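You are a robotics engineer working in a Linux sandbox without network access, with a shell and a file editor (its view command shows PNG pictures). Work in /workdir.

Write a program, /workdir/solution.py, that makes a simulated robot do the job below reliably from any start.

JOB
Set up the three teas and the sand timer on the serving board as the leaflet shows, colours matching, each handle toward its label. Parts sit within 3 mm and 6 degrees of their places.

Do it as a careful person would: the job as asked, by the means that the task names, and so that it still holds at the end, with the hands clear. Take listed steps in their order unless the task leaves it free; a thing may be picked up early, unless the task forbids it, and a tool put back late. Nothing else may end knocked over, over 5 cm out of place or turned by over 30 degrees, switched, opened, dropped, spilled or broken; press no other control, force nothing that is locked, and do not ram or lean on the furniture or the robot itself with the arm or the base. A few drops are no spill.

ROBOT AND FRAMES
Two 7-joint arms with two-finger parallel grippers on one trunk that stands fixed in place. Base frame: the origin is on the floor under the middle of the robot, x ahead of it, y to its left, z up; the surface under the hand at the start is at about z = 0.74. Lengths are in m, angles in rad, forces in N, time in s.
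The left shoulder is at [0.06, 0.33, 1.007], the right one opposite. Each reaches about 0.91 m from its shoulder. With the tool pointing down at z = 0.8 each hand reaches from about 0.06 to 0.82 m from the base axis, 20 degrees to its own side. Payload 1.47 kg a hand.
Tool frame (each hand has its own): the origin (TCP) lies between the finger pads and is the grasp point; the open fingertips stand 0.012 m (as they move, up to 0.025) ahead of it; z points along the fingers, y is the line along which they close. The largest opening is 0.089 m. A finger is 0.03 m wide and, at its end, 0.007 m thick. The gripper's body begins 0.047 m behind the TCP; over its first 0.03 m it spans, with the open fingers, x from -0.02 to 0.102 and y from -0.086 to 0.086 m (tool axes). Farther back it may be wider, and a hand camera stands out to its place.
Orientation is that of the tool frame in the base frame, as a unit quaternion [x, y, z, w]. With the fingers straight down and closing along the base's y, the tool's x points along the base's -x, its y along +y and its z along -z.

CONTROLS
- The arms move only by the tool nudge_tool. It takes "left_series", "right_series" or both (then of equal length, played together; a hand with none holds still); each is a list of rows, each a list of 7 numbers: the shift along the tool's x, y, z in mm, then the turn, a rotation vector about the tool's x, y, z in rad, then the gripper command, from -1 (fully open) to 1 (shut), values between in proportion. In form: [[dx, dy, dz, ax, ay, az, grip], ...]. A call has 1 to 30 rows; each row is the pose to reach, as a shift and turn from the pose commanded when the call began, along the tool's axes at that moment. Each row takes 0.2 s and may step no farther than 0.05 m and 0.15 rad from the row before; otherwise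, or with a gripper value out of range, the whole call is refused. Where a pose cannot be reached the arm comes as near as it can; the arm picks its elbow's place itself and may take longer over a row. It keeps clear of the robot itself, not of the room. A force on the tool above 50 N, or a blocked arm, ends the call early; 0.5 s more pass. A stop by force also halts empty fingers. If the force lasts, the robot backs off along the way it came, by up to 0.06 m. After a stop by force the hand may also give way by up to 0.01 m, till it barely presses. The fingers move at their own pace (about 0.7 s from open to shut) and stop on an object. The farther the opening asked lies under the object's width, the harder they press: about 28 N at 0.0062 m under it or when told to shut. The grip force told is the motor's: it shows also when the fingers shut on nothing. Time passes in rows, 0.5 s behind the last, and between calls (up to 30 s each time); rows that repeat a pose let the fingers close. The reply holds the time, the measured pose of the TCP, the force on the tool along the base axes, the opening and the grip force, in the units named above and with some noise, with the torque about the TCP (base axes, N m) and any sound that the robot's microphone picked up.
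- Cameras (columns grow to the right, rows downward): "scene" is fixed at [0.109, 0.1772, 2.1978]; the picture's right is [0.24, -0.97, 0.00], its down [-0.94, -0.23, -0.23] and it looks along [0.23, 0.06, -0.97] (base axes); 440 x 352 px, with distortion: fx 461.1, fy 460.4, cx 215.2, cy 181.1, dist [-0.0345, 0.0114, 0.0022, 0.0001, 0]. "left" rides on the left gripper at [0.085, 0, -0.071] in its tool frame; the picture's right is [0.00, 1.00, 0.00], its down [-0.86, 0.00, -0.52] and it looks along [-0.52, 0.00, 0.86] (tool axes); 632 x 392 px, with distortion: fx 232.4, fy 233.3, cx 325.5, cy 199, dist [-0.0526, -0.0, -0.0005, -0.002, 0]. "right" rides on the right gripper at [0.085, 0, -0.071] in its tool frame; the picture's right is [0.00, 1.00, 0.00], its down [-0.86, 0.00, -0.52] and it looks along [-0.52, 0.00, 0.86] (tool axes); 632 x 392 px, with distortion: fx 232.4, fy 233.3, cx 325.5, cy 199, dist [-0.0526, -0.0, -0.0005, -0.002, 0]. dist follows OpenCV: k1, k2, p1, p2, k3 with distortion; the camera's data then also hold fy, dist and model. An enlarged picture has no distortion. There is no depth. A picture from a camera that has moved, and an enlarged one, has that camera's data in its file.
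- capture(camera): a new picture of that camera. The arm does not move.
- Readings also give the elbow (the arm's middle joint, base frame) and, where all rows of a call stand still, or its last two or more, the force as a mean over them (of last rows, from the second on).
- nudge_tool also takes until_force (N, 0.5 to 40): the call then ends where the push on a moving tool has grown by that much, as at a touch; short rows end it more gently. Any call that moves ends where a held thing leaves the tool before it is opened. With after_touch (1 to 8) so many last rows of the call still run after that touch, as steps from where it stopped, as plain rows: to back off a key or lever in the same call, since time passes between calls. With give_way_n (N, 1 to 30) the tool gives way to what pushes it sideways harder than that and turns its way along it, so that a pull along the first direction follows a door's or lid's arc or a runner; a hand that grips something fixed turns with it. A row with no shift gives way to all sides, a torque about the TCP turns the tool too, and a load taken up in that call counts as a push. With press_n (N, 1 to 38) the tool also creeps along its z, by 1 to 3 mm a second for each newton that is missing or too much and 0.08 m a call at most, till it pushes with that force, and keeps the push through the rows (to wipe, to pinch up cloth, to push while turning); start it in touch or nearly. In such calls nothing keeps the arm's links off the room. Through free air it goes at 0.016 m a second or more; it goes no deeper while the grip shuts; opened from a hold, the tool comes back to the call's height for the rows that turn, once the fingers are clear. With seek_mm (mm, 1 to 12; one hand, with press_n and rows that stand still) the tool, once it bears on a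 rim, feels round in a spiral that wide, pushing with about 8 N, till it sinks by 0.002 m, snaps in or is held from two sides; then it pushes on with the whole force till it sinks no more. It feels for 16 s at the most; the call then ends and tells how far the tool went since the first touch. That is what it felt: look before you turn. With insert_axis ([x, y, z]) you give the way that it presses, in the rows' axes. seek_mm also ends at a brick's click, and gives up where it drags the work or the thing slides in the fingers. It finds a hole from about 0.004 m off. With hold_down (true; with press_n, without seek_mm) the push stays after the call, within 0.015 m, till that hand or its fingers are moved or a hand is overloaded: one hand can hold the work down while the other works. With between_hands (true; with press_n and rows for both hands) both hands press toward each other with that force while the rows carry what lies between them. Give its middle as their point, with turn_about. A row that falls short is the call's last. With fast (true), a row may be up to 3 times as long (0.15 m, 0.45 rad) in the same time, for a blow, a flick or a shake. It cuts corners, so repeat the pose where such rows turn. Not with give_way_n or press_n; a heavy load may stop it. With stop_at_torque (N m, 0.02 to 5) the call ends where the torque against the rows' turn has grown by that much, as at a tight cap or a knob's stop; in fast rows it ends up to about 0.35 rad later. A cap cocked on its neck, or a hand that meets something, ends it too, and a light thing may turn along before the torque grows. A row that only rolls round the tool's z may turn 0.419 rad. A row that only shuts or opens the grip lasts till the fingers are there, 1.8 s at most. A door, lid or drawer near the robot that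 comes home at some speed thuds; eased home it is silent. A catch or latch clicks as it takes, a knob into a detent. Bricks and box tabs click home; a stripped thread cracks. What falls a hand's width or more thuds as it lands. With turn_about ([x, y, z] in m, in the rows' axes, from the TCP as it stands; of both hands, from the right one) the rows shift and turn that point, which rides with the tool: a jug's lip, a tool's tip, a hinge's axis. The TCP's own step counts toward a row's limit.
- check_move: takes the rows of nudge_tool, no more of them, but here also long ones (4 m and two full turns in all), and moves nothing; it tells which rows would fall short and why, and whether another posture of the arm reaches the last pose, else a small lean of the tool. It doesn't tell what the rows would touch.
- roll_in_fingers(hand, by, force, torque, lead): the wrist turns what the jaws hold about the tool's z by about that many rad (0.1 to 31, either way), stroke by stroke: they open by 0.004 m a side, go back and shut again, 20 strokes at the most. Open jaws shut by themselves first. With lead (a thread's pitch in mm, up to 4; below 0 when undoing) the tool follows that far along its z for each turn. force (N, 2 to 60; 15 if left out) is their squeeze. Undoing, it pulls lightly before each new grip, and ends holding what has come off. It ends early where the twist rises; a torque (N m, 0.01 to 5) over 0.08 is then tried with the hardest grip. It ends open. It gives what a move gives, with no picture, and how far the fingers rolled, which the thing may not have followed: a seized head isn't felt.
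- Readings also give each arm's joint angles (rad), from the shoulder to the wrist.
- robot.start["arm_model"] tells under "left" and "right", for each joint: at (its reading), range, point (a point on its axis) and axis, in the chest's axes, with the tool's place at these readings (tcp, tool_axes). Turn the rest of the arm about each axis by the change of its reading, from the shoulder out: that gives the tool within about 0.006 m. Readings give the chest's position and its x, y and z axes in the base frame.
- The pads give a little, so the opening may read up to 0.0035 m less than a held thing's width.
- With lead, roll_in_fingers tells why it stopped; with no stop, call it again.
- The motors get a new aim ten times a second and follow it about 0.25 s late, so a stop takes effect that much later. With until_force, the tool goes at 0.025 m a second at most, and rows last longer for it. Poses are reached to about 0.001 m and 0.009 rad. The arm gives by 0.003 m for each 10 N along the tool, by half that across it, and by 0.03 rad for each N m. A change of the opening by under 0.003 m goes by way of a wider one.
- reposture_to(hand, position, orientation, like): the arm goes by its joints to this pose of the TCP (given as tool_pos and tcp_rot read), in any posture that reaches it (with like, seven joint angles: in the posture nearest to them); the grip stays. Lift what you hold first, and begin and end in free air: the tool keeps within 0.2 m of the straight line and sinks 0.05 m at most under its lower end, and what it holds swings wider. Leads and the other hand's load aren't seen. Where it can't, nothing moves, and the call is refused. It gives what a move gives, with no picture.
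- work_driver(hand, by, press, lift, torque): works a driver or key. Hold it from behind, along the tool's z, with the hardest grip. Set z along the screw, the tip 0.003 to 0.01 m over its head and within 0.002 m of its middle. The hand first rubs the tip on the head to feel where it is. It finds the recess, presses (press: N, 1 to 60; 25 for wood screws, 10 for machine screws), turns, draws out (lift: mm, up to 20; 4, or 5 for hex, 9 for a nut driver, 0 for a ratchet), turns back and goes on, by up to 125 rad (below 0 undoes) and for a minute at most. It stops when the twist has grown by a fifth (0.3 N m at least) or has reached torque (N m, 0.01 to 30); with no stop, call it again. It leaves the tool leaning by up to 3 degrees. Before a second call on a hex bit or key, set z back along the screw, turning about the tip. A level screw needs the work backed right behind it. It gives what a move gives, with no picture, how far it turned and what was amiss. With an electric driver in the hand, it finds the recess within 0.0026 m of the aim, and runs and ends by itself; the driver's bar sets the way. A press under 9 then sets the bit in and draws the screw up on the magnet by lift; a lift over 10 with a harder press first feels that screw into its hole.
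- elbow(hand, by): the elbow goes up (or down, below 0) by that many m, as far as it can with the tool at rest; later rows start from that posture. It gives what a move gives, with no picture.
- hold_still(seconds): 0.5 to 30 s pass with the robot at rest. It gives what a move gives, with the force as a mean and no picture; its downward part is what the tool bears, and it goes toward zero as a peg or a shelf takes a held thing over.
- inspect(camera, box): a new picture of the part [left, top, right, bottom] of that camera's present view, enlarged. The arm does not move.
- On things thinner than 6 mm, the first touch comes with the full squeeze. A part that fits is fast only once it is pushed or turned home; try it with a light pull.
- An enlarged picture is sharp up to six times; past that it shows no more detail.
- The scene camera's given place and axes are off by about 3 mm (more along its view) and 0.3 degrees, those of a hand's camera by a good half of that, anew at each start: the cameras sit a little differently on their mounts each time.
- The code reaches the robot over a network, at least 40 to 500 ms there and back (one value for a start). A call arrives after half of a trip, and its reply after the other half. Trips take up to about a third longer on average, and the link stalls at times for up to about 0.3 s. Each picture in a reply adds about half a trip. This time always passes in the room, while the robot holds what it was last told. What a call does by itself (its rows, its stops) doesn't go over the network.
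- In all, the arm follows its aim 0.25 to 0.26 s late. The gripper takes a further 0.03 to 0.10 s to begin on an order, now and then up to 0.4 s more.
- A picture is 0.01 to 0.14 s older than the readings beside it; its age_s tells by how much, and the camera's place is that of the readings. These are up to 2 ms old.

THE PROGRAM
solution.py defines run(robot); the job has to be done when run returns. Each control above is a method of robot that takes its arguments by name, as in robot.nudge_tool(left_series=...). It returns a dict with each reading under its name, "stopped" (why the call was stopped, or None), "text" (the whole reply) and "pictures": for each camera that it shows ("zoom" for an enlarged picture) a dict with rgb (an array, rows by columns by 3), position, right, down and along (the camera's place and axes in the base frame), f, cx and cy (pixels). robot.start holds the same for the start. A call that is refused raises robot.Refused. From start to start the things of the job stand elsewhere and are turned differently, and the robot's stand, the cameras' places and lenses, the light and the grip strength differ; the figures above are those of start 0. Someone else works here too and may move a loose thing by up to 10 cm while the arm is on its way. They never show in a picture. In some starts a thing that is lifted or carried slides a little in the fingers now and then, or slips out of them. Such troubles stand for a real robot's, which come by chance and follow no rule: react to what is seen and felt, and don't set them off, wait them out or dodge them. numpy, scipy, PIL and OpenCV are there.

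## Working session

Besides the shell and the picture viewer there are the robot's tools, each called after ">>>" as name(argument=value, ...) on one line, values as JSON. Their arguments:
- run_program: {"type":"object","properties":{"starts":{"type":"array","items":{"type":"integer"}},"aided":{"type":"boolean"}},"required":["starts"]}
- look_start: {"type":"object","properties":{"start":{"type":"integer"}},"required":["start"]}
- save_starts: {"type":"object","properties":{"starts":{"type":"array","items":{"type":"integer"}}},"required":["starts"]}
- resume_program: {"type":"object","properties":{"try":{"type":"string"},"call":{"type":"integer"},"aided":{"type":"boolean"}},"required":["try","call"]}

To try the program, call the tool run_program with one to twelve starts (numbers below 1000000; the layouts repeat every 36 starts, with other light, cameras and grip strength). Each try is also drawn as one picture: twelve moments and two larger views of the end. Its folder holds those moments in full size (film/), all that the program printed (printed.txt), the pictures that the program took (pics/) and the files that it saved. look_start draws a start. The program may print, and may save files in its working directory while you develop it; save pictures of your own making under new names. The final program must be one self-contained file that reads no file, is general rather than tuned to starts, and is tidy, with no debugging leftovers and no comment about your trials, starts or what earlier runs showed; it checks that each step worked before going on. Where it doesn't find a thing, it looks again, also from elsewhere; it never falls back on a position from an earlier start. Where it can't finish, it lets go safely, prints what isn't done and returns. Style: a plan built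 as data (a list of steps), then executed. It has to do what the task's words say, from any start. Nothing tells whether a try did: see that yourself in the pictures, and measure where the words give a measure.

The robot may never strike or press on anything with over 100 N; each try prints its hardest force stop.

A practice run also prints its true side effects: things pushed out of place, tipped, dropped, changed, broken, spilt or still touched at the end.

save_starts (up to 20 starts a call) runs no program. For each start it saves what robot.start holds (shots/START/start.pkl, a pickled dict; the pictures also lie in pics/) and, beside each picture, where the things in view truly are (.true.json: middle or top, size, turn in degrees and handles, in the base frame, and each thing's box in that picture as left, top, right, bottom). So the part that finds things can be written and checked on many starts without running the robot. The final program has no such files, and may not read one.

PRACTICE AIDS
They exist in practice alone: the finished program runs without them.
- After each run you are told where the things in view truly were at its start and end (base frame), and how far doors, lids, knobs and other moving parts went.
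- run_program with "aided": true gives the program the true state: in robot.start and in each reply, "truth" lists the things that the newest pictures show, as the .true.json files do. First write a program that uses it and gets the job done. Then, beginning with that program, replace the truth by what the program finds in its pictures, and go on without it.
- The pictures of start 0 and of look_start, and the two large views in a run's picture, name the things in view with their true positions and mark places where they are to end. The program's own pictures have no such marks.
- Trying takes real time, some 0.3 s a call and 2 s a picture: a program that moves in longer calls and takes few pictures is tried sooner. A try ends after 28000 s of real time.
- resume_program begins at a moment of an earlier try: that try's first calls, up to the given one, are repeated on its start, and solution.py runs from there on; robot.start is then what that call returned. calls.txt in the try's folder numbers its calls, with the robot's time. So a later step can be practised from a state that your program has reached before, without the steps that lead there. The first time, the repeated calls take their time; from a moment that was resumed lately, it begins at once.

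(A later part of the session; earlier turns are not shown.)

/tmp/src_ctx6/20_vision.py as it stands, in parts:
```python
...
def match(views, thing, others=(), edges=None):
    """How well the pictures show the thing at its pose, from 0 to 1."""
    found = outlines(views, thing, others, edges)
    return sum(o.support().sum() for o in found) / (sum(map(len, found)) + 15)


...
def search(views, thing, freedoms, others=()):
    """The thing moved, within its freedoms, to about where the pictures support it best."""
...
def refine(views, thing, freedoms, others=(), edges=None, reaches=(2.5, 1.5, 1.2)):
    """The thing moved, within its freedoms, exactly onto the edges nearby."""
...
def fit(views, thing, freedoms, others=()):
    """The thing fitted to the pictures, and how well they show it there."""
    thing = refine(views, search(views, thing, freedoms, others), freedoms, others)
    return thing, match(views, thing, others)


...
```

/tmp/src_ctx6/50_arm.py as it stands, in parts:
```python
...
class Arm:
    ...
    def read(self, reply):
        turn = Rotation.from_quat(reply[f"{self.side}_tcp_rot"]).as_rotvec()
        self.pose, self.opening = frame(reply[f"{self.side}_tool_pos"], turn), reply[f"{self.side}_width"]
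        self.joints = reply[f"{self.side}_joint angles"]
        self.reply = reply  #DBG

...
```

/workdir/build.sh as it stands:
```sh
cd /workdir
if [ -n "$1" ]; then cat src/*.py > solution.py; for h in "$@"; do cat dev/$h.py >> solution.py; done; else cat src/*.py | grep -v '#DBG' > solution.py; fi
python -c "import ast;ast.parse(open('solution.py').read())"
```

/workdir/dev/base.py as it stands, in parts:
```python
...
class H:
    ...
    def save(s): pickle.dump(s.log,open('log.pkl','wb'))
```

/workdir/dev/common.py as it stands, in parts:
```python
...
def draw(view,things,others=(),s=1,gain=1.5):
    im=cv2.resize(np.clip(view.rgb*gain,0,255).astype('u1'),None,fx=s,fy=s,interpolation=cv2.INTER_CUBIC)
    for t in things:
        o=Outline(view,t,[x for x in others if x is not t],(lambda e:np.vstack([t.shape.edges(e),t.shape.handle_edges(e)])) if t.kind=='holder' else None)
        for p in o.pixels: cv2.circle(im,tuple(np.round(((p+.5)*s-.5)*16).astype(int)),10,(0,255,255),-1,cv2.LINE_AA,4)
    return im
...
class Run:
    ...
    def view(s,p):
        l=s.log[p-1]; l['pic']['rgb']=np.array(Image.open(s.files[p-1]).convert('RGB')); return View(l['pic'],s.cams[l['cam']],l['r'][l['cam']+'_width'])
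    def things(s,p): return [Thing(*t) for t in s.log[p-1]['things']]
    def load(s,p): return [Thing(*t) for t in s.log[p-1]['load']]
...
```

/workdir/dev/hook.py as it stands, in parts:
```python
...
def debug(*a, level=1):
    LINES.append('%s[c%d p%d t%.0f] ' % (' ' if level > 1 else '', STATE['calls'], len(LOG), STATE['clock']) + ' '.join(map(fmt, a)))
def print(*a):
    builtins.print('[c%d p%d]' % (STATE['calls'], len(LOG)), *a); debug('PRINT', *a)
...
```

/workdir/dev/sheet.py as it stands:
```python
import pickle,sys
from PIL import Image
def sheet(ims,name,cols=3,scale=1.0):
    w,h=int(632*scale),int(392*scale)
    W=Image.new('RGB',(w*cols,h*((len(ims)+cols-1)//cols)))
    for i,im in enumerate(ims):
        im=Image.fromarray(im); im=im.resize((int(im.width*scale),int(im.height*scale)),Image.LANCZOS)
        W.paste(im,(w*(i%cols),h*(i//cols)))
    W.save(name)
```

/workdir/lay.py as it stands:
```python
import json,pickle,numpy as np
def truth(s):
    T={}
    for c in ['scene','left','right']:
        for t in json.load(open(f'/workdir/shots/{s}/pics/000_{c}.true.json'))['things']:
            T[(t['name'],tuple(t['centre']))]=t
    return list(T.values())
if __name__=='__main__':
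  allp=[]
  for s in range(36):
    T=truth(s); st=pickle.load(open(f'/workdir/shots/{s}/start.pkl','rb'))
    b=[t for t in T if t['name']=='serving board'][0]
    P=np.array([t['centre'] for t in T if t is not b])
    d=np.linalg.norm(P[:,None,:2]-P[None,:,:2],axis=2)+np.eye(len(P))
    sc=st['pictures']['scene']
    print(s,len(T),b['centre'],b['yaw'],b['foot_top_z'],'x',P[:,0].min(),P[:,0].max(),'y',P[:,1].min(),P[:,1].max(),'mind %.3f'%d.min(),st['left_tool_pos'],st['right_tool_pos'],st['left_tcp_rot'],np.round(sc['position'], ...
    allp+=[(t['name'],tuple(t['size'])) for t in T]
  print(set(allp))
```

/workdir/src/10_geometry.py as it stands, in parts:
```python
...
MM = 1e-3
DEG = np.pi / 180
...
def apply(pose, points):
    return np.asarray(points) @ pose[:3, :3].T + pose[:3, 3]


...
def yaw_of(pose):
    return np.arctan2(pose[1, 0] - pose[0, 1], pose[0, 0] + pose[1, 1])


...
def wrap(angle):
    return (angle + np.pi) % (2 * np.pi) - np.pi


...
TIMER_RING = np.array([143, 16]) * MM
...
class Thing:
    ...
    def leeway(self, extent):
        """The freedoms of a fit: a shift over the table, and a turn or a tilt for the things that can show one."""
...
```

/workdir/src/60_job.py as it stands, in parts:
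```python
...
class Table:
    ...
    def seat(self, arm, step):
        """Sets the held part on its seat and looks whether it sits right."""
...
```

>>> run_program(starts=[100,101,102,103,104,105,106,107,108,109,110,111])

```text
start 100: the program ran to its end; ended at 1578 s after 598 calls; force stops 0; side effects: none; picture: runs/026_start100/film.png
truly, at the start (base frame, m): serving board middle [0.583, 0.239, 0.75], turned -89.0 degrees; glass holder middle [0.66, 0.476, 0.772], turned -86.0 degrees; tea glass middle [0.689, 0.696, 0.789], turned -91.0 degrees; black strainer middle [0.629, -0.131, 0.769], turned -32.0 degrees; black strainer lid middle [0.491, 0.591, 0.753], turned 7.0 degrees; glass holder middle [0.383, 0.579, 0.772], turned -95.0 degrees; tea glass middle [0.496, -0.096, 0.789], turned 71.0 degrees; green strainer middle [0.496, 0.503, 0.769], turned 45.0 degrees; green strainer lid middle [0.414, -0.052, 0.753], turned -175.0 degrees; glass holder middle [0.423, -0.216, 0.772], turned 26.0 degrees; tea glass middle [0.314, 0.21, 0.789], turned -112.0 degrees; pink strainer middle [0.622, -0.01, 0.769], turned 160.0 degrees; pink strainer lid middle [0.415, 0.204, 0.753], turned -32.0 degrees; sand timer middle [0.388, 0.06, 0.778], turned 165.0 degrees; tea leaflet middle [0.83, 0.344, 0.873], turned -91.0 degrees
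truly, at the end (base frame, m): serving board middle [0.583, 0.239, 0.75], turned -89.0 degrees; glass holder middle [0.584, 0.174, 0.784], turned -90.0 degrees; tea glass middle [0.599, 0.268, 0.817], turned -91.0 degrees; black strainer middle [0.6, 0.364, 0.85], turned 9.0 degrees; black strainer lid middle [0.599, 0.364, 0.886], turned -23.0 degrees; glass holder middle [0.583, 0.364, 0.784], turned -91.0 degrees; tea glass middle [0.599, 0.364, 0.817], turned 112.0 degrees; green strainer middle [0.599, 0.269, 0.85], turned -5.0 degrees; green strainer lid middle [0.599, 0.27, 0.886], turned -134.0 degrees; glass holder middle [0.584, 0.269, 0.784], turned -91.0 degrees; tea glass middle [0.6, 0.174, 0.817], turned -37.0 degrees; pink strainer middle [0.599, 0.174, 0.85], turned 162.0 degrees; pink strainer lid middle [0.599, 0.174, 0.886], turned -31.0 degrees; sand timer middle [0.6, 0.095, 0.79], turned 146.0 degrees
holder on ring 1: the holder is not under the hand
glass on ring 2: the glass slipped out of the fingers

start 101: the program ran to its end; ended at 1381 s after 600 calls; force stops 0; side effects: none; picture: runs/026_start101/film.png
truly, at the start (base frame, m): serving board middle [0.537, 0.113, 0.75], turned -84.0 degrees; glass holder middle [0.366, 0.21, 0.772], turned 178.0 degrees; tea glass middle [0.608, 0.427, 0.789], turned 137.0 degrees; black strainer middle [0.404, -0.328, 0.769], turned 20.0 degrees; black strainer lid middle [0.321, 0.415, 0.753], turned -80.0 degrees; glass holder middle [0.479, 0.507, 0.772], turned 2.0 degrees; tea glass middle [0.402, -0.038, 0.789], turned 3.0 degrees; green strainer middle [0.415, 0.379, 0.769], turned -88.0 degrees; green strainer lid middle [0.308, 0.092, 0.753], turned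 -6.0 degrees; glass holder middle [0.521, -0.286, 0.772], turned -25.0 degrees; tea glass middle [0.429, -0.16, 0.789], turned -171.0 degrees; pink strainer middle [0.566, -0.143, 0.769], turned 33.0 degrees; pink strainer lid middle [0.283, 0.331, 0.753], turned 47.0 degrees; sand timer middle [0.272, -0.025, 0.778], turned 5.0 degrees; tea leaflet middle [0.774, 0.105, 0.873], turned -83.0 degrees
truly, at the end (base frame, m): serving board middle [0.537, 0.113, 0.75], turned -84.0 degrees; glass holder middle [0.535, 0.143, 0.784], turned -83.0 degrees; tea glass middle [0.54, 0.24, 0.817], turned 113.0 degrees; black strainer middle [0.541, 0.24, 0.85], turned 63.0 degrees; black strainer lid middle [0.541, 0.24, 0.886], turned -115.0 degrees; glass holder middle [0.525, 0.239, 0.784], turned -85.0 degrees; tea glass middle [0.559, 0.05, 0.817], turned 19.0 degrees; green strainer middle [0.55, 0.146, 0.85], turned -127.0 degrees; green strainer lid middle [0.55, 0.145, 0.886], turned 10.0 degrees; glass holder middle [0.544, 0.049, 0.784], turned -84.0 degrees; tea glass middle [0.55, 0.145, 0.817], turned -155.0 degrees; pink strainer middle [0.56, 0.051, 0.85], turned 49.0 degrees; pink strainer lid middle [0.56, 0.051, 0.886], turned 11.0 degrees; sand timer middle [0.567, -0.028, 0.79], turned -19.0 degrees

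start 102: the simulator could not run this start; take another

start 103: the program ran to its end; ended at 2466 s after 910 calls; force stops 0; side effects: none; picture: runs/026_start103/film.png
truly, at the start (base frame, m): serving board middle [0.628, 0.024, 0.75], turned -86.0 degrees; glass holder middle [0.558, 0.301, 0.772], turned 134.0 degrees; tea glass middle [0.432, 0.334, 0.789], turned 65.0 degrees; black strainer middle [0.673, -0.28, 0.769], turned -1.0 degrees; black strainer lid middle [0.689, 0.305, 0.753], turned -104.0 degrees; glass holder middle [0.563, 0.461, 0.772], turned -49.0 degrees; tea glass middle [0.722, -0.374, 0.789], turned -125.0 degrees; green strainer middle [0.799, 0.376, 0.769], turned -94.0 degrees; green strainer lid middle [0.468, 0.124, 0.753], turned -174.0 degrees; glass holder middle [0.469, -0.27, 0.772], turned 151.0 degrees; tea glass middle [0.801, -0.283, 0.789], turned -2.0 degrees; pink strainer middle [0.43, -0.142, 0.769], turned 8.0 degrees; pink strainer lid middle [0.44, 0.204, 0.753], turned -113.0 degrees; sand timer middle [0.551, -0.378, 0.778], turned 94.0 degrees
truly, at the end (base frame, m): serving board middle [0.628, 0.024, 0.75], turned -86.0 degrees; glass holder middle [0.627, 0.053, 0.784], turned -86.0 degrees; tea glass middle [0.636, 0.149, 0.817], turned 50.0 degrees; black strainer middle [0.636, 0.149, 0.85], turned -154.0 degrees; black strainer lid middle [0.635, 0.15, 0.886], turned -119.0 degrees; glass holder middle [0.621, 0.148, 0.784], turned -86.0 degrees; tea glass middle [0.65, -0.04, 0.817], turned -91.0 degrees; green strainer middle [0.643, 0.055, 0.85], turned -119.0 degrees; green strainer lid middle [0.643, 0.055, 0.886], turned -170.0 degrees; glass holder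 middle [0.635, -0.041, 0.784], turned -86.0 degrees; tea glass middle [0.643, 0.054, 0.817], turned 32.0 degrees; pink strainer middle [0.649, -0.039, 0.85], turned 13.0 degrees; pink strainer lid middle [0.65, -0.04, 0.886], turned -138.0 degrees; sand timer middle [0.656, -0.119, 0.79], turned 161.0 degrees
holder on ring 3: the holder is not where it was
black strainer on ring 1: the black strainer slipped out of the fingers
pink lid on ring 3: the pink lid slipped out of the fingers
timer on ring 4: the timer does not sit right
timer on ring 4: the timer is not where it was
timer on ring 4: the timer slipped out of the fingers

start 104: the program ran to its end; ended at 1445 s after 517 calls; force stops 0; side effects: none; picture: runs/026_start104/film.png
truly, at the start (base frame, m): serving board middle [0.564, 0.265, 0.75], turned -82.0 degrees; glass holder middle [0.708, 0.508, 0.772], turned 103.0 degrees; tea glass middle [0.864, 0.474, 0.789], turned 134.0 degrees; black strainer middle [0.689, -0.012, 0.769], turned -36.0 degrees; black strainer lid middle [0.481, 0.557, 0.753], turned 51.0 degrees; glass holder middle [0.753, 0.315, 0.772], turned 1.0 degrees; tea glass middle [0.72, 0.196, 0.789], turned 118.0 degrees; green strainer middle [0.653, 0.612, 0.769], turned 153.0 degrees; green strainer lid middle [0.406, 0.412, 0.753], turned -43.0 degrees; glass holder middle [0.744, -0.194, 0.772], turned 72.0 degrees; tea glass middle [0.453, 0.012, 0.789], turned -21.0 degrees; pink strainer middle [0.492, -0.227, 0.769], turned -44.0 degrees; pink strainer lid middle [0.376, 0.238, 0.753], turned -145.0 degrees; sand timer middle [0.461, -0.071, 0.778], turned 164.0 degrees
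truly, at the end (base frame, m): serving board middle [0.564, 0.265, 0.75], turned -82.0 degrees; glass holder middle [0.573, 0.2, 0.784], turned -82.0 degrees; tea glass middle [0.564, 0.392, 0.817], turned 162.0 degrees; black strainer middle [0.564, 0.392, 0.85], turned 1.0 degrees; black strainer lid middle [0.564, 0.392, 0.886], turned 29.0 degrees; glass holder middle [0.561, 0.295, 0.784], turned -83.0 degrees; tea glass middle [0.589, 0.203, 0.817], turned 85.0 degrees; green strainer middle [0.576, 0.297, 0.85], turned 101.0 degrees; green strainer lid middle [0.577, 0.297, 0.886], turned -55.0 degrees; glass holder middle [0.548, 0.39, 0.784], turned -83.0 degrees; tea glass middle [0.576, 0.296, 0.817], turned -13.0 degrees; pink strainer middle [0.589, 0.202, 0.85], turned -16.0 degrees; pink strainer lid middle [0.589, 0.202, 0.886], turned -137.0 degrees; sand timer middle [0.599, 0.124, 0.79], turned 152.0 degrees

start 105: the program ran to its end; ended at 1506 s after 545 calls; force stops 0; side effects: none; picture: runs/026_start105/film.png
truly, at the start (base frame, m): serving board middle [0.716, 0.286, 0.75], turned -91.0 degrees; glass holder middle [0.83, 0.634, 0.772], turned 114.0 degrees; tea glass middle [0.663, 0.556, 0.789], turned -83.0 degrees; black strainer middle [0.715, -0.171, 0.769], turned -98.0 degrees; black strainer lid middle [0.443, 0.5, 0.753], turned 126.0 degrees; glass holder middle [0.526, 0.637, 0.772], turned 34.0 degrees; tea glass middle [0.467, -0.138, 0.789], turned -113.0 degrees; green strainer middle [0.922, 0.491, 0.769], turned -135.0 degrees; green strainer lid middle [0.577, 0.382, 0.753], turned 156.0 degrees; glass holder middle [0.825, -0.082, 0.772], turned -77.0 degrees; tea glass middle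 [0.689, 0.034, 0.789], turned -33.0 degrees; pink strainer middle [0.511, 0.117, 0.769], turned -72.0 degrees; pink strainer lid middle [0.493, 0.244, 0.753], turned -5.0 degrees; sand timer middle [0.576, -0.06, 0.778], turned 15.0 degrees
truly, at the end (base frame, m): serving board middle [0.716, 0.286, 0.75], turned -91.0 degrees; glass holder middle [0.717, 0.316, 0.784], turned -92.0 degrees; tea glass middle [0.732, 0.315, 0.817], turned -74.0 degrees; black strainer middle [0.738, 0.411, 0.85], turned -81.0 degrees; black strainer lid middle [0.738, 0.411, 0.886], turned 115.0 degrees; glass holder middle [0.716, 0.221, 0.784], turned -92.0 degrees; tea glass middle [0.736, 0.41, 0.817], turned -55.0 degrees; green strainer middle [0.734, 0.315, 0.85], turned -77.0 degrees; green strainer lid middle [0.734, 0.316, 0.886], turned 145.0 degrees; glass holder middle [0.721, 0.411, 0.784], turned -92.0 degrees; tea glass middle [0.732, 0.22, 0.817], turned 26.0 degrees; pink strainer middle [0.731, 0.22, 0.85], turned -74.0 degrees; pink strainer lid middle [0.732, 0.221, 0.886], turned -7.0 degrees; sand timer middle [0.728, 0.142, 0.79], turned 93.0 degrees

start 106: the program ran to its end; ended at 1529 s after 577 calls; force stops 0; side effects: none; picture: runs/026_start106/film.png
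truly, at the start (base frame, m): serving board middle [0.63, 0.079, 0.75], turned 87.0 degrees; glass holder middle [0.766, 0.426, 0.772], turned 19.0 degrees; tea glass middle [0.594, 0.34, 0.789], turned -23.0 degrees; black strainer middle [0.466, 0.008, 0.769], turned -171.0 degrees; black strainer lid middle [0.467, 0.209, 0.753], turned -140.0 degrees; glass holder middle [0.626, 0.452, 0.772], turned -16.0 degrees; tea glass middle [0.494, -0.185, 0.789], turned -100.0 degrees; green strainer middle [0.484, 0.546, 0.769], turned -22.0 degrees; green strainer lid middle [0.46, 0.347, 0.753], turned 89.0 degrees; glass holder middle [0.606, -0.235, 0.772], turned -55.0 degrees; tea glass middle [0.381, -0.189, 0.789], turned -176.0 degrees; pink strainer middle [0.377, 0.13, 0.769], turned 165.0 degrees; pink strainer lid middle [0.357, -0.089, 0.753], turned -60.0 degrees; sand timer middle [0.496, -0.408, 0.778], turned -72.0 degrees
truly, at the end (base frame, m): serving board middle [0.63, 0.079, 0.75], turned 87.0 degrees; glass holder middle [0.633, 0.144, 0.784], turned 88.0 degrees; tea glass middle [0.618, 0.144, 0.817], turned -67.0 degrees; black strainer middle [0.608, -0.044, 0.85], turned 176.0 degrees; black strainer lid middle [0.607, -0.044, 0.886], turned -163.0 degrees; glass holder middle [0.627, 0.049, 0.784], turned 87.0 degrees; tea glass middle [0.607, -0.046, 0.817], turned -96.0 degrees; green strainer middle [0.613, 0.049, 0.85], turned -84.0 degrees; green strainer lid middle [0.613, 0.049, 0.886], turned 62.0 degrees; glass holder middle [0.622, -0.047, 0.784], turned 85.0 degrees; tea glass middle [0.613, 0.049, 0.817], turned -159.0 degrees; pink strainer middle [0.618, 0.144, 0.85], turned 162.0 degrees; pink strainer lid middle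 [0.618, 0.144, 0.886], turned -33.0 degrees; sand timer middle [0.622, 0.223, 0.79], turned 95.0 degrees

start 107: the program ran to its end; ended at 1581 s after 566 calls; force stops 0; side effects: none; picture: runs/026_start107/film.png
truly, at the start (base frame, m): serving board middle [0.587, 0.118, 0.75], turned -103.0 degrees; glass holder middle [0.546, 0.541, 0.772], turned -14.0 degrees; tea glass middle [0.438, 0.484, 0.789], turned 91.0 degrees; black strainer middle [0.502, -0.279, 0.769], turned 162.0 degrees; black strainer lid middle [0.399, 0.332, 0.753], turned -12.0 degrees; glass holder middle [0.667, 0.416, 0.772], turned 55.0 degrees; tea glass middle [0.493, -0.129, 0.789], turned -67.0 degrees; green strainer middle [0.5, 0.366, 0.769], turned -39.0 degrees; green strainer lid middle [0.397, -0.034, 0.753], turned 72.0 degrees; glass holder middle [0.546, -0.393, 0.772], turned 75.0 degrees; tea glass middle [0.644, -0.204, 0.789], turned 143.0 degrees; pink strainer middle [0.417, 0.078, 0.769], turned -71.0 degrees; pink strainer lid middle [0.298, 0.203, 0.753], turned 150.0 degrees; sand timer middle [0.333, -0.123, 0.778], turned 6.0 degrees; tea leaflet middle [0.843, 0.064, 0.873], turned -89.0 degrees
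truly, at the end (base frame, m): serving board middle [0.587, 0.118, 0.75], turned -103.0 degrees; glass holder middle [0.616, 0.238, 0.784], turned -103.0 degrees; tea glass middle [0.631, 0.235, 0.817], turned 58.0 degrees; black strainer middle [0.631, 0.236, 0.85], turned -161.0 degrees; black strainer lid middle [0.631, 0.236, 0.886], turned -25.0 degrees; glass holder middle [0.594, 0.146, 0.784], turned -103.0 degrees; tea glass middle [0.609, 0.143, 0.817], turned -70.0 degrees; green strainer middle [0.611, 0.144, 0.85], turned -73.0 degrees; green strainer lid middle [0.611, 0.144, 0.886], turned 99.0 degrees; glass holder middle [0.574, 0.053, 0.784], turned -102.0 degrees; tea glass middle [0.589, 0.05, 0.817], turned 171.0 degrees; pink strainer middle [0.588, 0.05, 0.85], turned -72.0 degrees; pink strainer lid middle [0.588, 0.05, 0.886], turned 117.0 degrees; sand timer middle [0.572, -0.026, 0.79], turned -17.0 degrees
holder on ring 1: the holder does not sit right

start 108: the simulator could not run this start; take another

start 109: the program ran to its end; ended at 1363 s after 527 calls; force stops 0; side effects: none; picture: runs/026_start109/film.png
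truly, at the start (base frame, m): serving board middle [0.612, 0.151, 0.75], turned -90.0 degrees; glass holder middle [0.42, 0.416, 0.772], turned -174.0 degrees; tea glass middle [0.614, 0.465, 0.789], turned -64.0 degrees; black strainer middle [0.459, -0.181, 0.769], turned 113.0 degrees; black strainer lid middle [0.371, 0.124, 0.753], turned -72.0 degrees; glass holder middle [0.532, 0.575, 0.772], turned -61.0 degrees; tea glass middle [0.745, 0.12, 0.789], turned 92.0 degrees; green strainer middle [0.768, 0.466, 0.769], turned -97.0 degrees; green strainer lid middle [0.479, 0.114, 0.753], turned 116.0 degrees; glass holder middle [0.727, -0.243, 0.772], turned -91.0 degrees; tea glass middle [0.747, -0.097, 0.789], turned 139.0 degrees; pink strainer middle [0.457, 0.013, 0.769], turned 87.0 degrees; pink strainer lid middle [0.444, 0.231, 0.753], turned -23.0 degrees; sand timer middle [0.403, -0.086, 0.778], turned -36.0 degrees
truly, at the end (base frame, m): serving board middle [0.612, 0.151, 0.75], turned -90.0 degrees; glass holder middle [0.613, 0.181, 0.784], turned -91.0 degrees; tea glass middle [0.629, 0.277, 0.817], turned -74.0 degrees; black strainer middle [0.459, -0.181, 0.769], turned 113.0 degrees; black strainer lid middle [0.371, 0.124, 0.753], turned -72.0 degrees; glass holder middle [0.614, 0.276, 0.784], turned -91.0 degrees; tea glass middle [0.708, 0.217, 0.767], turned -3.0 degrees; green strainer middle [0.768, 0.466, 0.769], turned -97.0 degrees; green strainer lid middle [0.479, 0.114, 0.753], turned 116.0 degrees; glass holder middle [0.613, 0.086, 0.784], turned -90.0 degrees; tea glass middle [0.747, -0.097, 0.789], turned 139.0 degrees; pink strainer middle [0.457, 0.013, 0.769], turned 87.0 degrees; pink strainer lid middle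 [0.444, 0.231, 0.753], turned -23.0 degrees; sand timer middle [0.403, -0.086, 0.778], turned -36.0 degrees
glass on ring 2: the glass slipped out of the fingers
glass on ring 2: the glass is not where it was
glass on ring 2: the glass is not where it was
glass on ring 2: the glass is not where it was
glass on ring 2: the glass is not where it was
glass on ring 2: the glass is not where it was
not done: glass on ring 2
not done: glass on ring 3
not done: black strainer on ring 1
not done: green strainer on ring 2
not done: pink strainer on ring 3
not done: black lid on ring 1
not done: green lid on ring 2
not done: pink lid on ring 3
not done: timer on ring 4

start 110: the program ran to its end; ended at 1343 s after 528 calls; force stops 0; side effects: none; picture: runs/026_start110/film.png
truly, at the start (base frame, m): serving board middle [0.55, 0.167, 0.75], turned -90.0 degrees; glass holder middle [0.377, 0.439, 0.772], turned 133.0 degrees; tea glass middle [0.729, 0.509, 0.789], turned 120.0 degrees; black strainer middle [0.407, 0.069, 0.769], turned -98.0 degrees; black strainer lid middle [0.597, 0.431, 0.753], turned 138.0 degrees; glass holder middle [0.52, 0.557, 0.772], turned 6.0 degrees; tea glass middle [0.702, 0.037, 0.789], turned 49.0 degrees; green strainer middle [0.398, 0.327, 0.769], turned 89.0 degrees; green strainer lid middle [0.321, 0.123, 0.753], turned -79.0 degrees; glass holder middle [0.521, -0.154, 0.772], turned -8.0 degrees; tea glass middle [0.428, -0.268, 0.789], turned 83.0 degrees; pink strainer middle [0.674, -0.091, 0.769], turned 55.0 degrees; pink strainer lid middle [0.698, 0.253, 0.753], turned 91.0 degrees; sand timer middle [0.358, -0.098, 0.778], turned -47.0 degrees
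truly, at the end (base frame, m): serving board middle [0.55, 0.167, 0.75], turned -90.0 degrees; glass holder middle [0.551, 0.292, 0.784], turned -90.0 degrees; tea glass middle [0.567, 0.198, 0.817], turned 60.0 degrees; black strainer middle [0.567, 0.291, 0.85], turned -58.0 degrees; black strainer lid middle [0.567, 0.292, 0.886], turned 128.0 degrees; glass holder middle [0.551, 0.197, 0.784], turned -90.0 degrees; tea glass middle [0.566, 0.291, 0.817], turned 69.0 degrees; green strainer middle [0.567, 0.197, 0.85], turned 59.0 degrees; green strainer lid middle [0.567, 0.197, 0.886], turned -59.0 degrees; glass holder middle [0.552, 0.103, 0.784], turned -92.0 degrees; tea glass middle [0.567, 0.102, 0.817], turned 113.0 degrees; pink strainer middle [0.568, 0.101, 0.85], turned 75.0 degrees; pink strainer lid middle [0.568, 0.102, 0.886], turned 112.0 degrees; sand timer middle [0.568, 0.023, 0.79], turned -46.0 degrees
pink strainer on ring 3: the pink strainer is not where it was

start 111: the simulator could not run this start; take another
```

```bash
cd /workdir; ls runs/026_start109/pics | grep png | tr '\n' ' ' | tail -c 900; echo; grep -n 'capture\|inspect' runs/026_start109/calls.txt | tail -42 | awk '{printf "%s:%s ", $1,$4}'; cat runs/026_start109/pics/$(ls runs/026_start109/pics | grep json | tail -1)
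```

```text
ng 209_zoom.png 213_zoom.png 220_zoom.png 222_zoom.png 231_left.png 233_zoom.png 238_zoom.png 242_zoom.png 247_zoom.png 253_zoom.png 259_left.png 261_zoom.png 270_zoom.png 273_zoom.png 281_zoom.png 287_zoom.png 290_zoom.png 293_zoom.png 300_zoom.png 307_zoom.png 310_zoom.png 313_zoom.png 325_left.png 328_zoom.png 332_zoom.png 342_zoom.png 347_zoom.png 350_zoom.png 354_zoom.png 362_zoom.png 367_zoom.png 370_zoom.png 373_zoom.png 387_left.png 390_zoom.png 393_zoom.png 404_zoom.png 409_zoom.png 412_zoom.png 415_zoom.png 423_zoom.png 429_zoom.png 432_zoom.png 435_zoom.png 448_left.png 451_zoom.png 454_zoom.png 465_zoom.png 470_zoom.png 473_zoom.png 476_zoom.png 484_zoom.png 489_zoom.png 492_zoom.png 496_zoom.png 509_left.png 512_zoom.png 515_zoom.png 525_zoom.png 530_zoom.png 533_zoom.png 536_zoom.png 545_zoom.png 550_zoom.png 553_zoom.png 556_zoom.png 569_left.png 572_zoom.png 575_zoom.png 
306:306:inspect 309:309:inspect 317:317:inspect 322:322:inspect 325:325:inspect 328:328:inspect 340:340:capture 343:343:inspect 346:346:inspect 356:356:inspect 361:361:inspect 364:364:inspect 367:367:inspect 375:375:inspect 380:380:inspect 383:383:inspect 386:386:inspect 398:398:capture 401:401:inspect 404:404:inspect 414:414:inspect 419:419:inspect 422:422:inspect 425:425:inspect 433:433:inspect 438:438:inspect 441:441:inspect 444:444:inspect 456:456:capture 459:459:inspect 462:462:inspect 472:472:inspect 477:477:inspect 480:480:inspect 483:483:inspect 491:491:inspect 496:496:inspect 499:499:inspect 502:502:inspect 514:514:capture 517:517:inspect 520:520:inspect {"position": [0.5546, 0.2683, 1.241], "right": [-0.0035, -1.0, -0.0005], "down": [-0.9599, 0.0032, 0.2803], "along": [-0.2803, 0.0015, -0.9599], "f": 388.1, "cx": 256.8, "cy": 366.5, "age_s": 0.043}
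```

View /workdir/runs/026_start109/film.png

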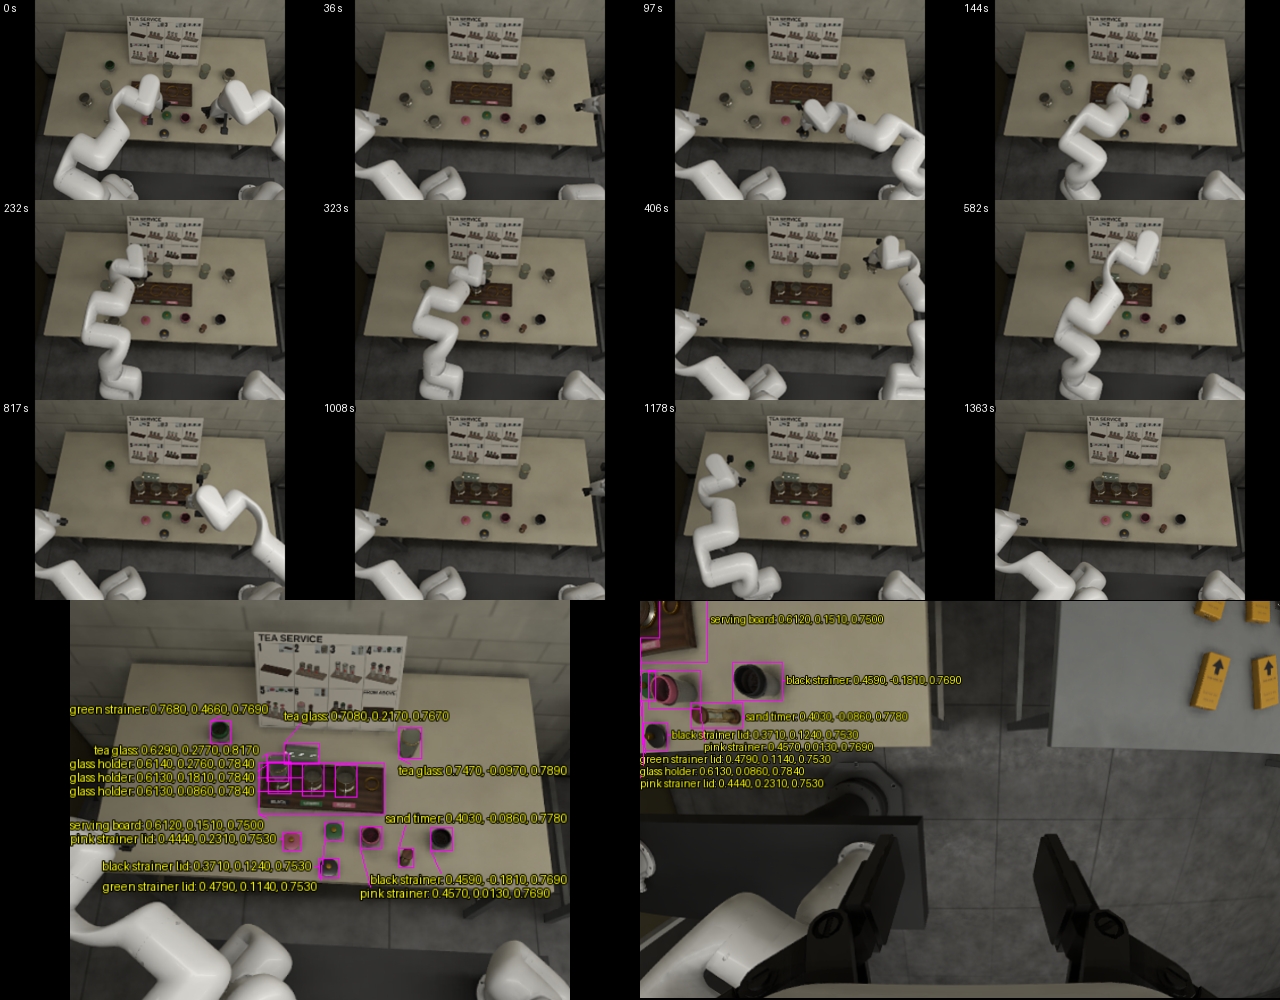

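```bash
cd /workdir; python - <<'EOF'
from PIL import Image
import numpy as np
d='runs/026_start109/pics/'
ims=[np.array(Image.open(d+f+'.png').convert('RGB').resize((632,392))) for f in ('325_left','328_zoom','287_zoom','387_left')]
Image.fromarray(np.clip(np.vstack([np.hstack(ims[:2]),np.hstack(ims[2:])])*1.25,0,255).astype('u1')).save('v/a.png')
EOF
cat runs/026_start109/pics/325_left.json; sed -n '232,245p' runs/026_start109/calls.txt | tr '\n' ';'
```

```text
{"position": [0.799, 0.202, 0.95], "right": [-0.0646, -0.9979, 0.0087], "down": [-0.8726, 0.0606, 0.4846], "along": [-0.484, 0.0237, -0.8747], "f": 232.4, "cx": 325.5, "cy": 199.0, "fy": 233.3, "dist": [-0.0526, -0.0, -0.0005, -0.002, 0], "model": "radial", "age_s": 0.029}232 586.9 s nudge_tool;233 587.9 s inspect;234 590.9 s nudge_tool;235 594.2 s reposture_to;236 595.8 s check_move;237 598.7 s nudge_tool;238 599.9 s check_move;239 602.9 s nudge_tool;240 605.6 s reposture_to;241 606.6 s inspect;242 608.2 s check_move;243 611.1 s nudge_tool;244 612.0 s check_move;245 614.9 s nudge_tool;
```

View /workdir/v/a.png

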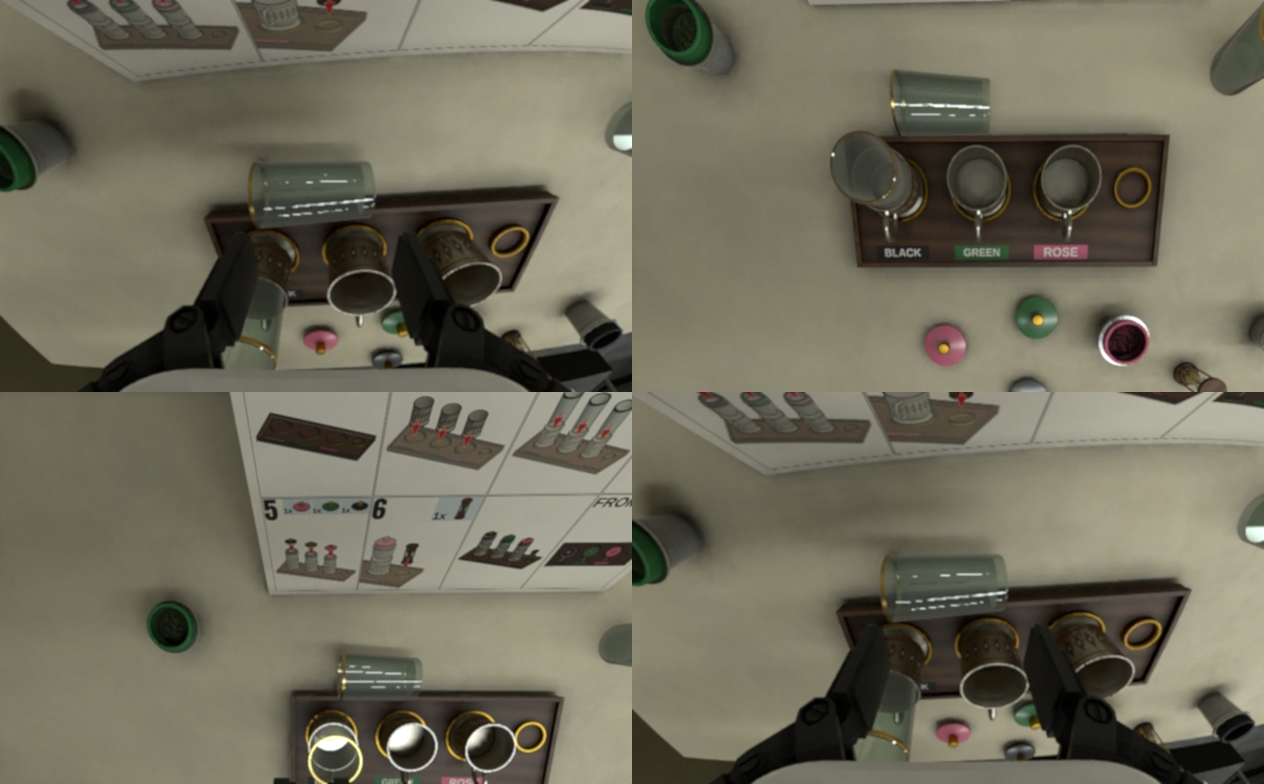

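```bash
cd /workdir; cp solution.py /workdir/dev/final_026.txt; sh build.sh hook
```

```text
(no output)
```

>>> run_program(starts=[109,103,107], aided=true)

```text
start 109: the program ran to its end; ended at 912 s after 558 calls; force stops 0; side effects: none; picture: runs/027_start109/film.png
truly, at the start (base frame, m): serving board middle [0.612, 0.151, 0.75], turned -90.0 degrees; glass holder middle [0.42, 0.416, 0.772], turned -174.0 degrees; tea glass middle [0.614, 0.465, 0.789], turned -64.0 degrees; black strainer middle [0.459, -0.181, 0.769], turned 113.0 degrees; black strainer lid middle [0.371, 0.124, 0.753], turned -72.0 degrees; glass holder middle [0.532, 0.575, 0.772], turned -61.0 degrees; tea glass middle [0.745, 0.12, 0.789], turned 92.0 degrees; green strainer middle [0.768, 0.466, 0.769], turned -97.0 degrees; green strainer lid middle [0.479, 0.114, 0.753], turned 116.0 degrees; glass holder middle [0.727, -0.243, 0.772], turned -91.0 degrees; tea glass middle [0.747, -0.097, 0.789], turned 139.0 degrees; pink strainer middle [0.457, 0.013, 0.769], turned 87.0 degrees; pink strainer lid middle [0.444, 0.231, 0.753], turned -23.0 degrees; sand timer middle [0.403, -0.086, 0.778], turned -36.0 degrees
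truly, at the end (base frame, m): serving board middle [0.612, 0.151, 0.75], turned -90.0 degrees; glass holder middle [0.613, 0.181, 0.784], turned -91.0 degrees; tea glass middle [0.629, 0.277, 0.817], turned -74.0 degrees; black strainer middle [0.63, 0.277, 0.85], turned 154.0 degrees; black strainer lid middle [0.63, 0.276, 0.886], turned -43.0 degrees; glass holder middle [0.614, 0.276, 0.784], turned -91.0 degrees; tea glass middle [0.629, 0.182, 0.817], turned 62.0 degrees; green strainer middle [0.628, 0.181, 0.85], turned -127.0 degrees; green strainer lid middle [0.629, 0.181, 0.886], turned 135.0 degrees; glass holder middle [0.613, 0.085, 0.784], turned -90.0 degrees; tea glass middle [0.628, 0.086, 0.817], turned 160.0 degrees; pink strainer middle [0.628, 0.086, 0.85], turned 96.0 degrees; pink strainer lid middle [0.628, 0.086, 0.886], turned -34.0 degrees; sand timer middle [0.627, 0.007, 0.79], turned -46.0 degrees
[c176 p34] holder on ring 3: the holder is not under the hand
[c497 p107] timer on ring 4: the timer does not go in

start 103: the program ran to its end; ended at 976 s after 571 calls; force stops 0; side effects: none; picture: runs/027_start103/film.png
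truly, at the start (base frame, m): serving board middle [0.628, 0.024, 0.75], turned -86.0 degrees; glass holder middle [0.558, 0.301, 0.772], turned 134.0 degrees; tea glass middle [0.432, 0.334, 0.789], turned 65.0 degrees; black strainer middle [0.673, -0.28, 0.769], turned -1.0 degrees; black strainer lid middle [0.689, 0.305, 0.753], turned -104.0 degrees; glass holder middle [0.563, 0.461, 0.772], turned -49.0 degrees; tea glass middle [0.722, -0.374, 0.789], turned -125.0 degrees; green strainer middle [0.799, 0.376, 0.769], turned -94.0 degrees; green strainer lid middle [0.468, 0.124, 0.753], turned -174.0 degrees; glass holder middle [0.469, -0.27, 0.772], turned 151.0 degrees; tea glass middle [0.801, -0.283, 0.789], turned -2.0 degrees; pink strainer middle [0.43, -0.142, 0.769], turned 8.0 degrees; pink strainer lid middle [0.44, 0.204, 0.753], turned -113.0 degrees; sand timer middle [0.551, -0.378, 0.778], turned 94.0 degrees
truly, at the end (base frame, m): serving board middle [0.628, 0.024, 0.75], turned -86.0 degrees; glass holder middle [0.627, 0.054, 0.784], turned -86.0 degrees; tea glass middle [0.636, 0.15, 0.817], turned 50.0 degrees; black strainer middle [0.636, 0.15, 0.85], turned 61.0 degrees; black strainer lid middle [0.636, 0.15, 0.886], turned -119.0 degrees; glass holder middle [0.62, 0.148, 0.784], turned -86.0 degrees; tea glass middle [0.65, -0.04, 0.817], turned -91.0 degrees; green strainer middle [0.644, 0.055, 0.85], turned -119.0 degrees; green strainer lid middle [0.643, 0.055, 0.886], turned -170.0 degrees; glass holder middle [0.635, -0.041, 0.784], turned -86.0 degrees; tea glass middle [0.643, 0.055, 0.817], turned 32.0 degrees; pink strainer middle [0.649, -0.039, 0.85], turned 13.0 degrees; pink strainer lid middle [0.649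, -0.039, 0.886], turned -141.0 degrees; sand timer middle [0.655, -0.118, 0.79], turned 140.0 degrees
[c113 p20] holder on ring 1: the holder is not under the hand
[c505 p99] timer on ring 4: the timer slipped out of the fingers

start 107: the program ran to its end; ended at 997 s after 567 calls; force stops 0; side effects: none; picture: runs/027_start107/film.png
truly, at the start (base frame, m): serving board middle [0.587, 0.118, 0.75], turned -103.0 degrees; glass holder middle [0.546, 0.541, 0.772], turned -14.0 degrees; tea glass middle [0.438, 0.484, 0.789], turned 91.0 degrees; black strainer middle [0.502, -0.279, 0.769], turned 162.0 degrees; black strainer lid middle [0.399, 0.332, 0.753], turned -12.0 degrees; glass holder middle [0.667, 0.416, 0.772], turned 55.0 degrees; tea glass middle [0.493, -0.129, 0.789], turned -67.0 degrees; green strainer middle [0.5, 0.366, 0.769], turned -39.0 degrees; green strainer lid middle [0.397, -0.034, 0.753], turned 72.0 degrees; glass holder middle [0.546, -0.393, 0.772], turned 75.0 degrees; tea glass middle [0.644, -0.204, 0.789], turned 143.0 degrees; pink strainer middle [0.417, 0.078, 0.769], turned -71.0 degrees; pink strainer lid middle [0.298, 0.203, 0.753], turned 150.0 degrees; sand timer middle [0.333, -0.123, 0.778], turned 6.0 degrees; tea leaflet middle [0.843, 0.064, 0.873], turned -89.0 degrees
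truly, at the end (base frame, m): serving board middle [0.587, 0.118, 0.75], turned -103.0 degrees; glass holder middle [0.617, 0.239, 0.784], turned -103.0 degrees; tea glass middle [0.631, 0.236, 0.817], turned 58.0 degrees; black strainer middle [0.631, 0.236, 0.85], turned -160.0 degrees; black strainer lid middle [0.631, 0.236, 0.886], turned -25.0 degrees; glass holder middle [0.594, 0.146, 0.784], turned -103.0 degrees; tea glass middle [0.609, 0.143, 0.817], turned -67.0 degrees; green strainer middle [0.61, 0.143, 0.85], turned -73.0 degrees; green strainer lid middle [0.61, 0.143, 0.886], turned 96.0 degrees; glass holder middle [0.574, 0.053, 0.784], turned -101.0 degrees; tea glass middle [0.588, 0.051, 0.817], turned 171.0 degrees; pink strainer middle [0.589, 0.05, 0.85], turned -64.0 degrees; pink strainer lid middle [0.588, 0.051, 0.886], turned 117.0 degrees; sand timer middle [0.571, -0.026, 0.79], turned -7.0 degrees
[c181 p34] holder on ring 3: the holder is not under the hand
```

```bash
cd /workdir/dev; grep -A70 'timer on ring 4 .*cost' ../runs/027_start109/debug.txt | grep 'touch\|entry\|board moved\|truth in hand\|PRINT\|seated\|cost' | sed 's/^ *\[[^]]*\] *//' | cut -c1-90 | head -60; python summ.py 027_start103 | cut -c1-400 | tail -14
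```

```text
timer on ring 4 left cost 0.0 tilt 0 [ 0.402 -0.086  0.74 ]
truth in hand est-true [-0.6   0.37  0.2 ] tilt 0 
board moved [-0.95 -1.78] score 0.82 share 0.35
board moved [-0.13 -0.02] score 0.82 share 0.35
truth in hand est-true [-0.53  0.05 -0.27] tilt 0 
board moved [ 2.11 -2.52] score 0.65 share 0.21
entry err [-0.06  0.23  9.81]
touch [ 0.44 -0.37  8.31] stop
truth in hand est-true [-0.2   0.1  -0.06] tilt 0 
board moved [-0.04 -0.02] score 0.65 share 0.21
entry err [-0.89  0.73 10.34]
touch [-0.49  0.63  8.34] stop
truth in hand est-true [-0.26   0.235  0.71 ] tilt 0 
board moved [0.31 0.07] score 0.64 share 0.20
entry err [-0.22 -0.31 10.06]
touch [ 0.37 -0.39  8.26] stop
truth in hand est-true [-0.29 -0.07  0.13] tilt 0 
board moved [0.01 0.28] score 0.66 share 0.20
entry err [ 0.23  0.02 10.24]
touch [-0.1   0.31  6.94] stop
truth in hand est-true [-0.    0.18  0.08] tilt 1 
board moved [ 0.04 -0.04] score 0.63 share 0.21
entry err [ 0.06  0.2  10.15]
touch [-0.14  0.1   8.15] stop
truth in hand est-true [-0.4   0.19  0.47] tilt 0 
board moved [-0.52 -0.07] score 0.64 share 0.20
entry err [ 0.04  0.1  10.28]
touch [ 0.36 -0.39  8.18] stop
truth in hand est-true [ 0.35 -0.13  0.48] tilt 0 
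board moved [ 0.23 -0.35] score 0.63 share 0.20
entry err [-0.25  1.04  9.93]
touch [-0.06  0.5   8.33] stop
truth in hand est-true [0.36 0.36 0.16] tilt 0 
board moved [0.09 0.45] score 0.65 share 0.20
entry err [-0.01 -0.3  10.15]
touch [-0.22 -0.24  6.55] stop
PRINT timer on ring 4: the timer does not go in
truth in hand est-true [0.32 0.35 0.01] tilt 1 
entry err [-0.06  0.08 12.09]
touch [ 0.34 -0.02  0.09] stop
timer on ring 4 left cost 0.0 tilt 0 [0.374 0.279 0.74 ]
truth in hand est-true [-0.32 -0.46  0.15] tilt 0 
board moved [-1.96  2.64] score 0.80 share 0.36
board moved [-0.19 -0.12] score 0.80 share 0.36
truth in hand est-true [0.03 0.31 0.41] tilt 0 
board moved [-0.17 -0.1 ] score 0.67 share 0.29
entry err [0.29 0.33 9.75]
touch [-0.01  0.13  0.25] stop
seated True vs ring [-0.36  0.47  0.  ] turn 0.0
truth seated est-true [-0.46  0.05 -0.  ] tilt 0 
     c106 p18 t182 missing [('holder', None)]
    
     c113 p20 t190 PRINT holder on ring 1: the holder is not under the hand
    
c117 p20 holder 1 left c0.0 t0 H(0.4 0.2 0.2) p0 s0.68 H(0.1 0.1 -0.0) p0 s0.59 E(-0.6 -0.4) T(0.1 -0.3 3.0) H(-0.0 -0.0 -0.0) p-0 s0.59 !T(-0.2 -0.1 -0.2) tilt 1 yaw 0.2 E(-0.9 0.5) T(0.6 0.3 0.2) S(0.4 0.2)
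c188 p35 holder 3 right c0.4 t0 H(0.1 -0.3 0.3) p0 s0.70 H(0.2 0.1 -1.4) p1 s0.63 h3/0.50 !T(-0.2 0.3 0.0) tilt 1 yaw -0.1 E(0.6 0.1) T(0.3 -0.2 0.1) S(0.5 -0.3) 0.1deg
c493 p96 timer 4 right c0.1 t0 H(-0.0 0.1 0.1) p0 s0.61
     c505 p99 t873 TEXT ["right joints allow a turn about the tool's z of: [2.269, -3.84]", 'stopped in row 7 (right hand): the held thing left the tool; the commanded pose is now the measured one']
    
     c505 p99 t873 PRINT timer on ring 4: the timer slipped out of the fingers
    
     c507 p99 t876 missing [('timer', None)]
    
c515 p101 timer 4 right c0.1 t0 H(0.1 -0.2 0.1) p-0 s0.72 !T(-0.2 -0.0 0.2) tilt 180 H(0.3 0.1 0.1) p0 s0.61 !T(-0.3 -0.1 0.2) tilt 180 E(0.9 -0.6) T(-0.4 0.2 0.1) S(-0.5 0.2)
```

```bash
cd /workdir/dev
cat > t36.py <<'EOF'
import glob,re,numpy as np
rows=[]
for f in sorted(glob.glob('/workdir/runs/0[12][0-9]_*/debug.txt')):
    if int(f.split('/')[-2][:3]) not in (16,17,21,24,25,27): continue
    L=open(f).read().split('\n'); kind=''
    for i,l in enumerate(L):
        m=re.search(r'(\w+) on ring \d \w+ cost',l)
        if m: kind=m[1]; n=0
        m=re.search(r' p(\d+) .*board moved \[([^\]]*)\] score (\S+) share (\S+)',l)
        if m and 'in hand' in L[i-1] and kind in('holder','timer') and any(w in L[i+1] for w in ('entry','PRINT')):
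            n+=1
            if n==1: rows.append((np.hypot(*map(float,m[2].split())),kind,f.split('/')[-2],int(m[1]),float(m[3]),float(m[4])))
for k in ('holder','timer'):
    r=[x for x in rows if x[1]==k]; print(k,len(r),np.percentile([x[0] for x in r],[50,75,90,95,100]).round(2),'share',np.percentile([x[5] for x in r],[0,50,100]))
    for x in sorted(r)[::-1][:7]: print('  %.1f'%x[0],*x[2:])
EOF
python t36.py; python - <<'EOF'
from common import *
R=Run('027_start109'); import re
p=[int(m) for m in re.findall(r' p(\d+) .*board moved \[ 2.11',open(R.dir+'/debug.txt').read())][0]
v=R.view(p); T=R.things(p); L=R.load(p); b=T[0]; O=T[1:]+L
f,s=fit([v],b,b.leeway(4*MM),O); r=refine([v],b,b.leeway(4*MM),O)
print(p,match([v],b,O),(r.foot-b.foot)/MM,match([v],r,O),(f.foot-b.foot)/MM,s,wrap(yaw_of(f.pose)-yaw_of(b.pose))/DEG,(apply(f.pose,[*TIMER_RING,0])-apply(b.pose,[*TIMER_RING,0]))/MM,(apply(r.pose,[*TIMER_RING,0])-apply(b.pose,[*TIMER_RING,0]))/MM)
Image.fromarray(np.hstack([draw(v,[b],O,gain=1.6),draw(v,[f],O,gain=1.6)])).save('../v/a.png')
EOF
```

```text
holder 137 [0.36 0.56 0.77 0.84 1.42] share [0.18 0.37 0.5 ]
  1.4 016_start22 33 0.62 0.2
  1.2 025_start44 50 0.74 0.33
  1.1 017_start50 39 0.73 0.19
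  1.0 021_start62 147 0.69 0.5
  0.9 017_start38 33 0.79 0.4
  0.9 025_start41 35 0.81 0.39
  0.9 024_start36 35 0.77 0.29
timer 38 [0.64 1.94 2.65 2.84 3.29] share [0.14 0.21 0.35]
  3.3 027_start109 100 0.65 0.21
  3.0 025_start40 154 0.67 0.2
  2.8 024_start37 100 0.67 0.19
  2.8 021_start73 314 0.69 0.21
  2.6 025_start48 166 0.66 0.2
  2.5 017_start39 93 0.69 0.21
  2.5 024_start70 101 0.68 0.3
100 0.6233841842510767 [-0.2659 -0.2282  0.    ] 0.620985833394335 [ 2.0069 -2.5147  0.    ] 0.6357840713870936 -0.13186356885915554 [ 1.6776 -2.55    0.    ] [-0.1786 -0.2187  0.    ]
```

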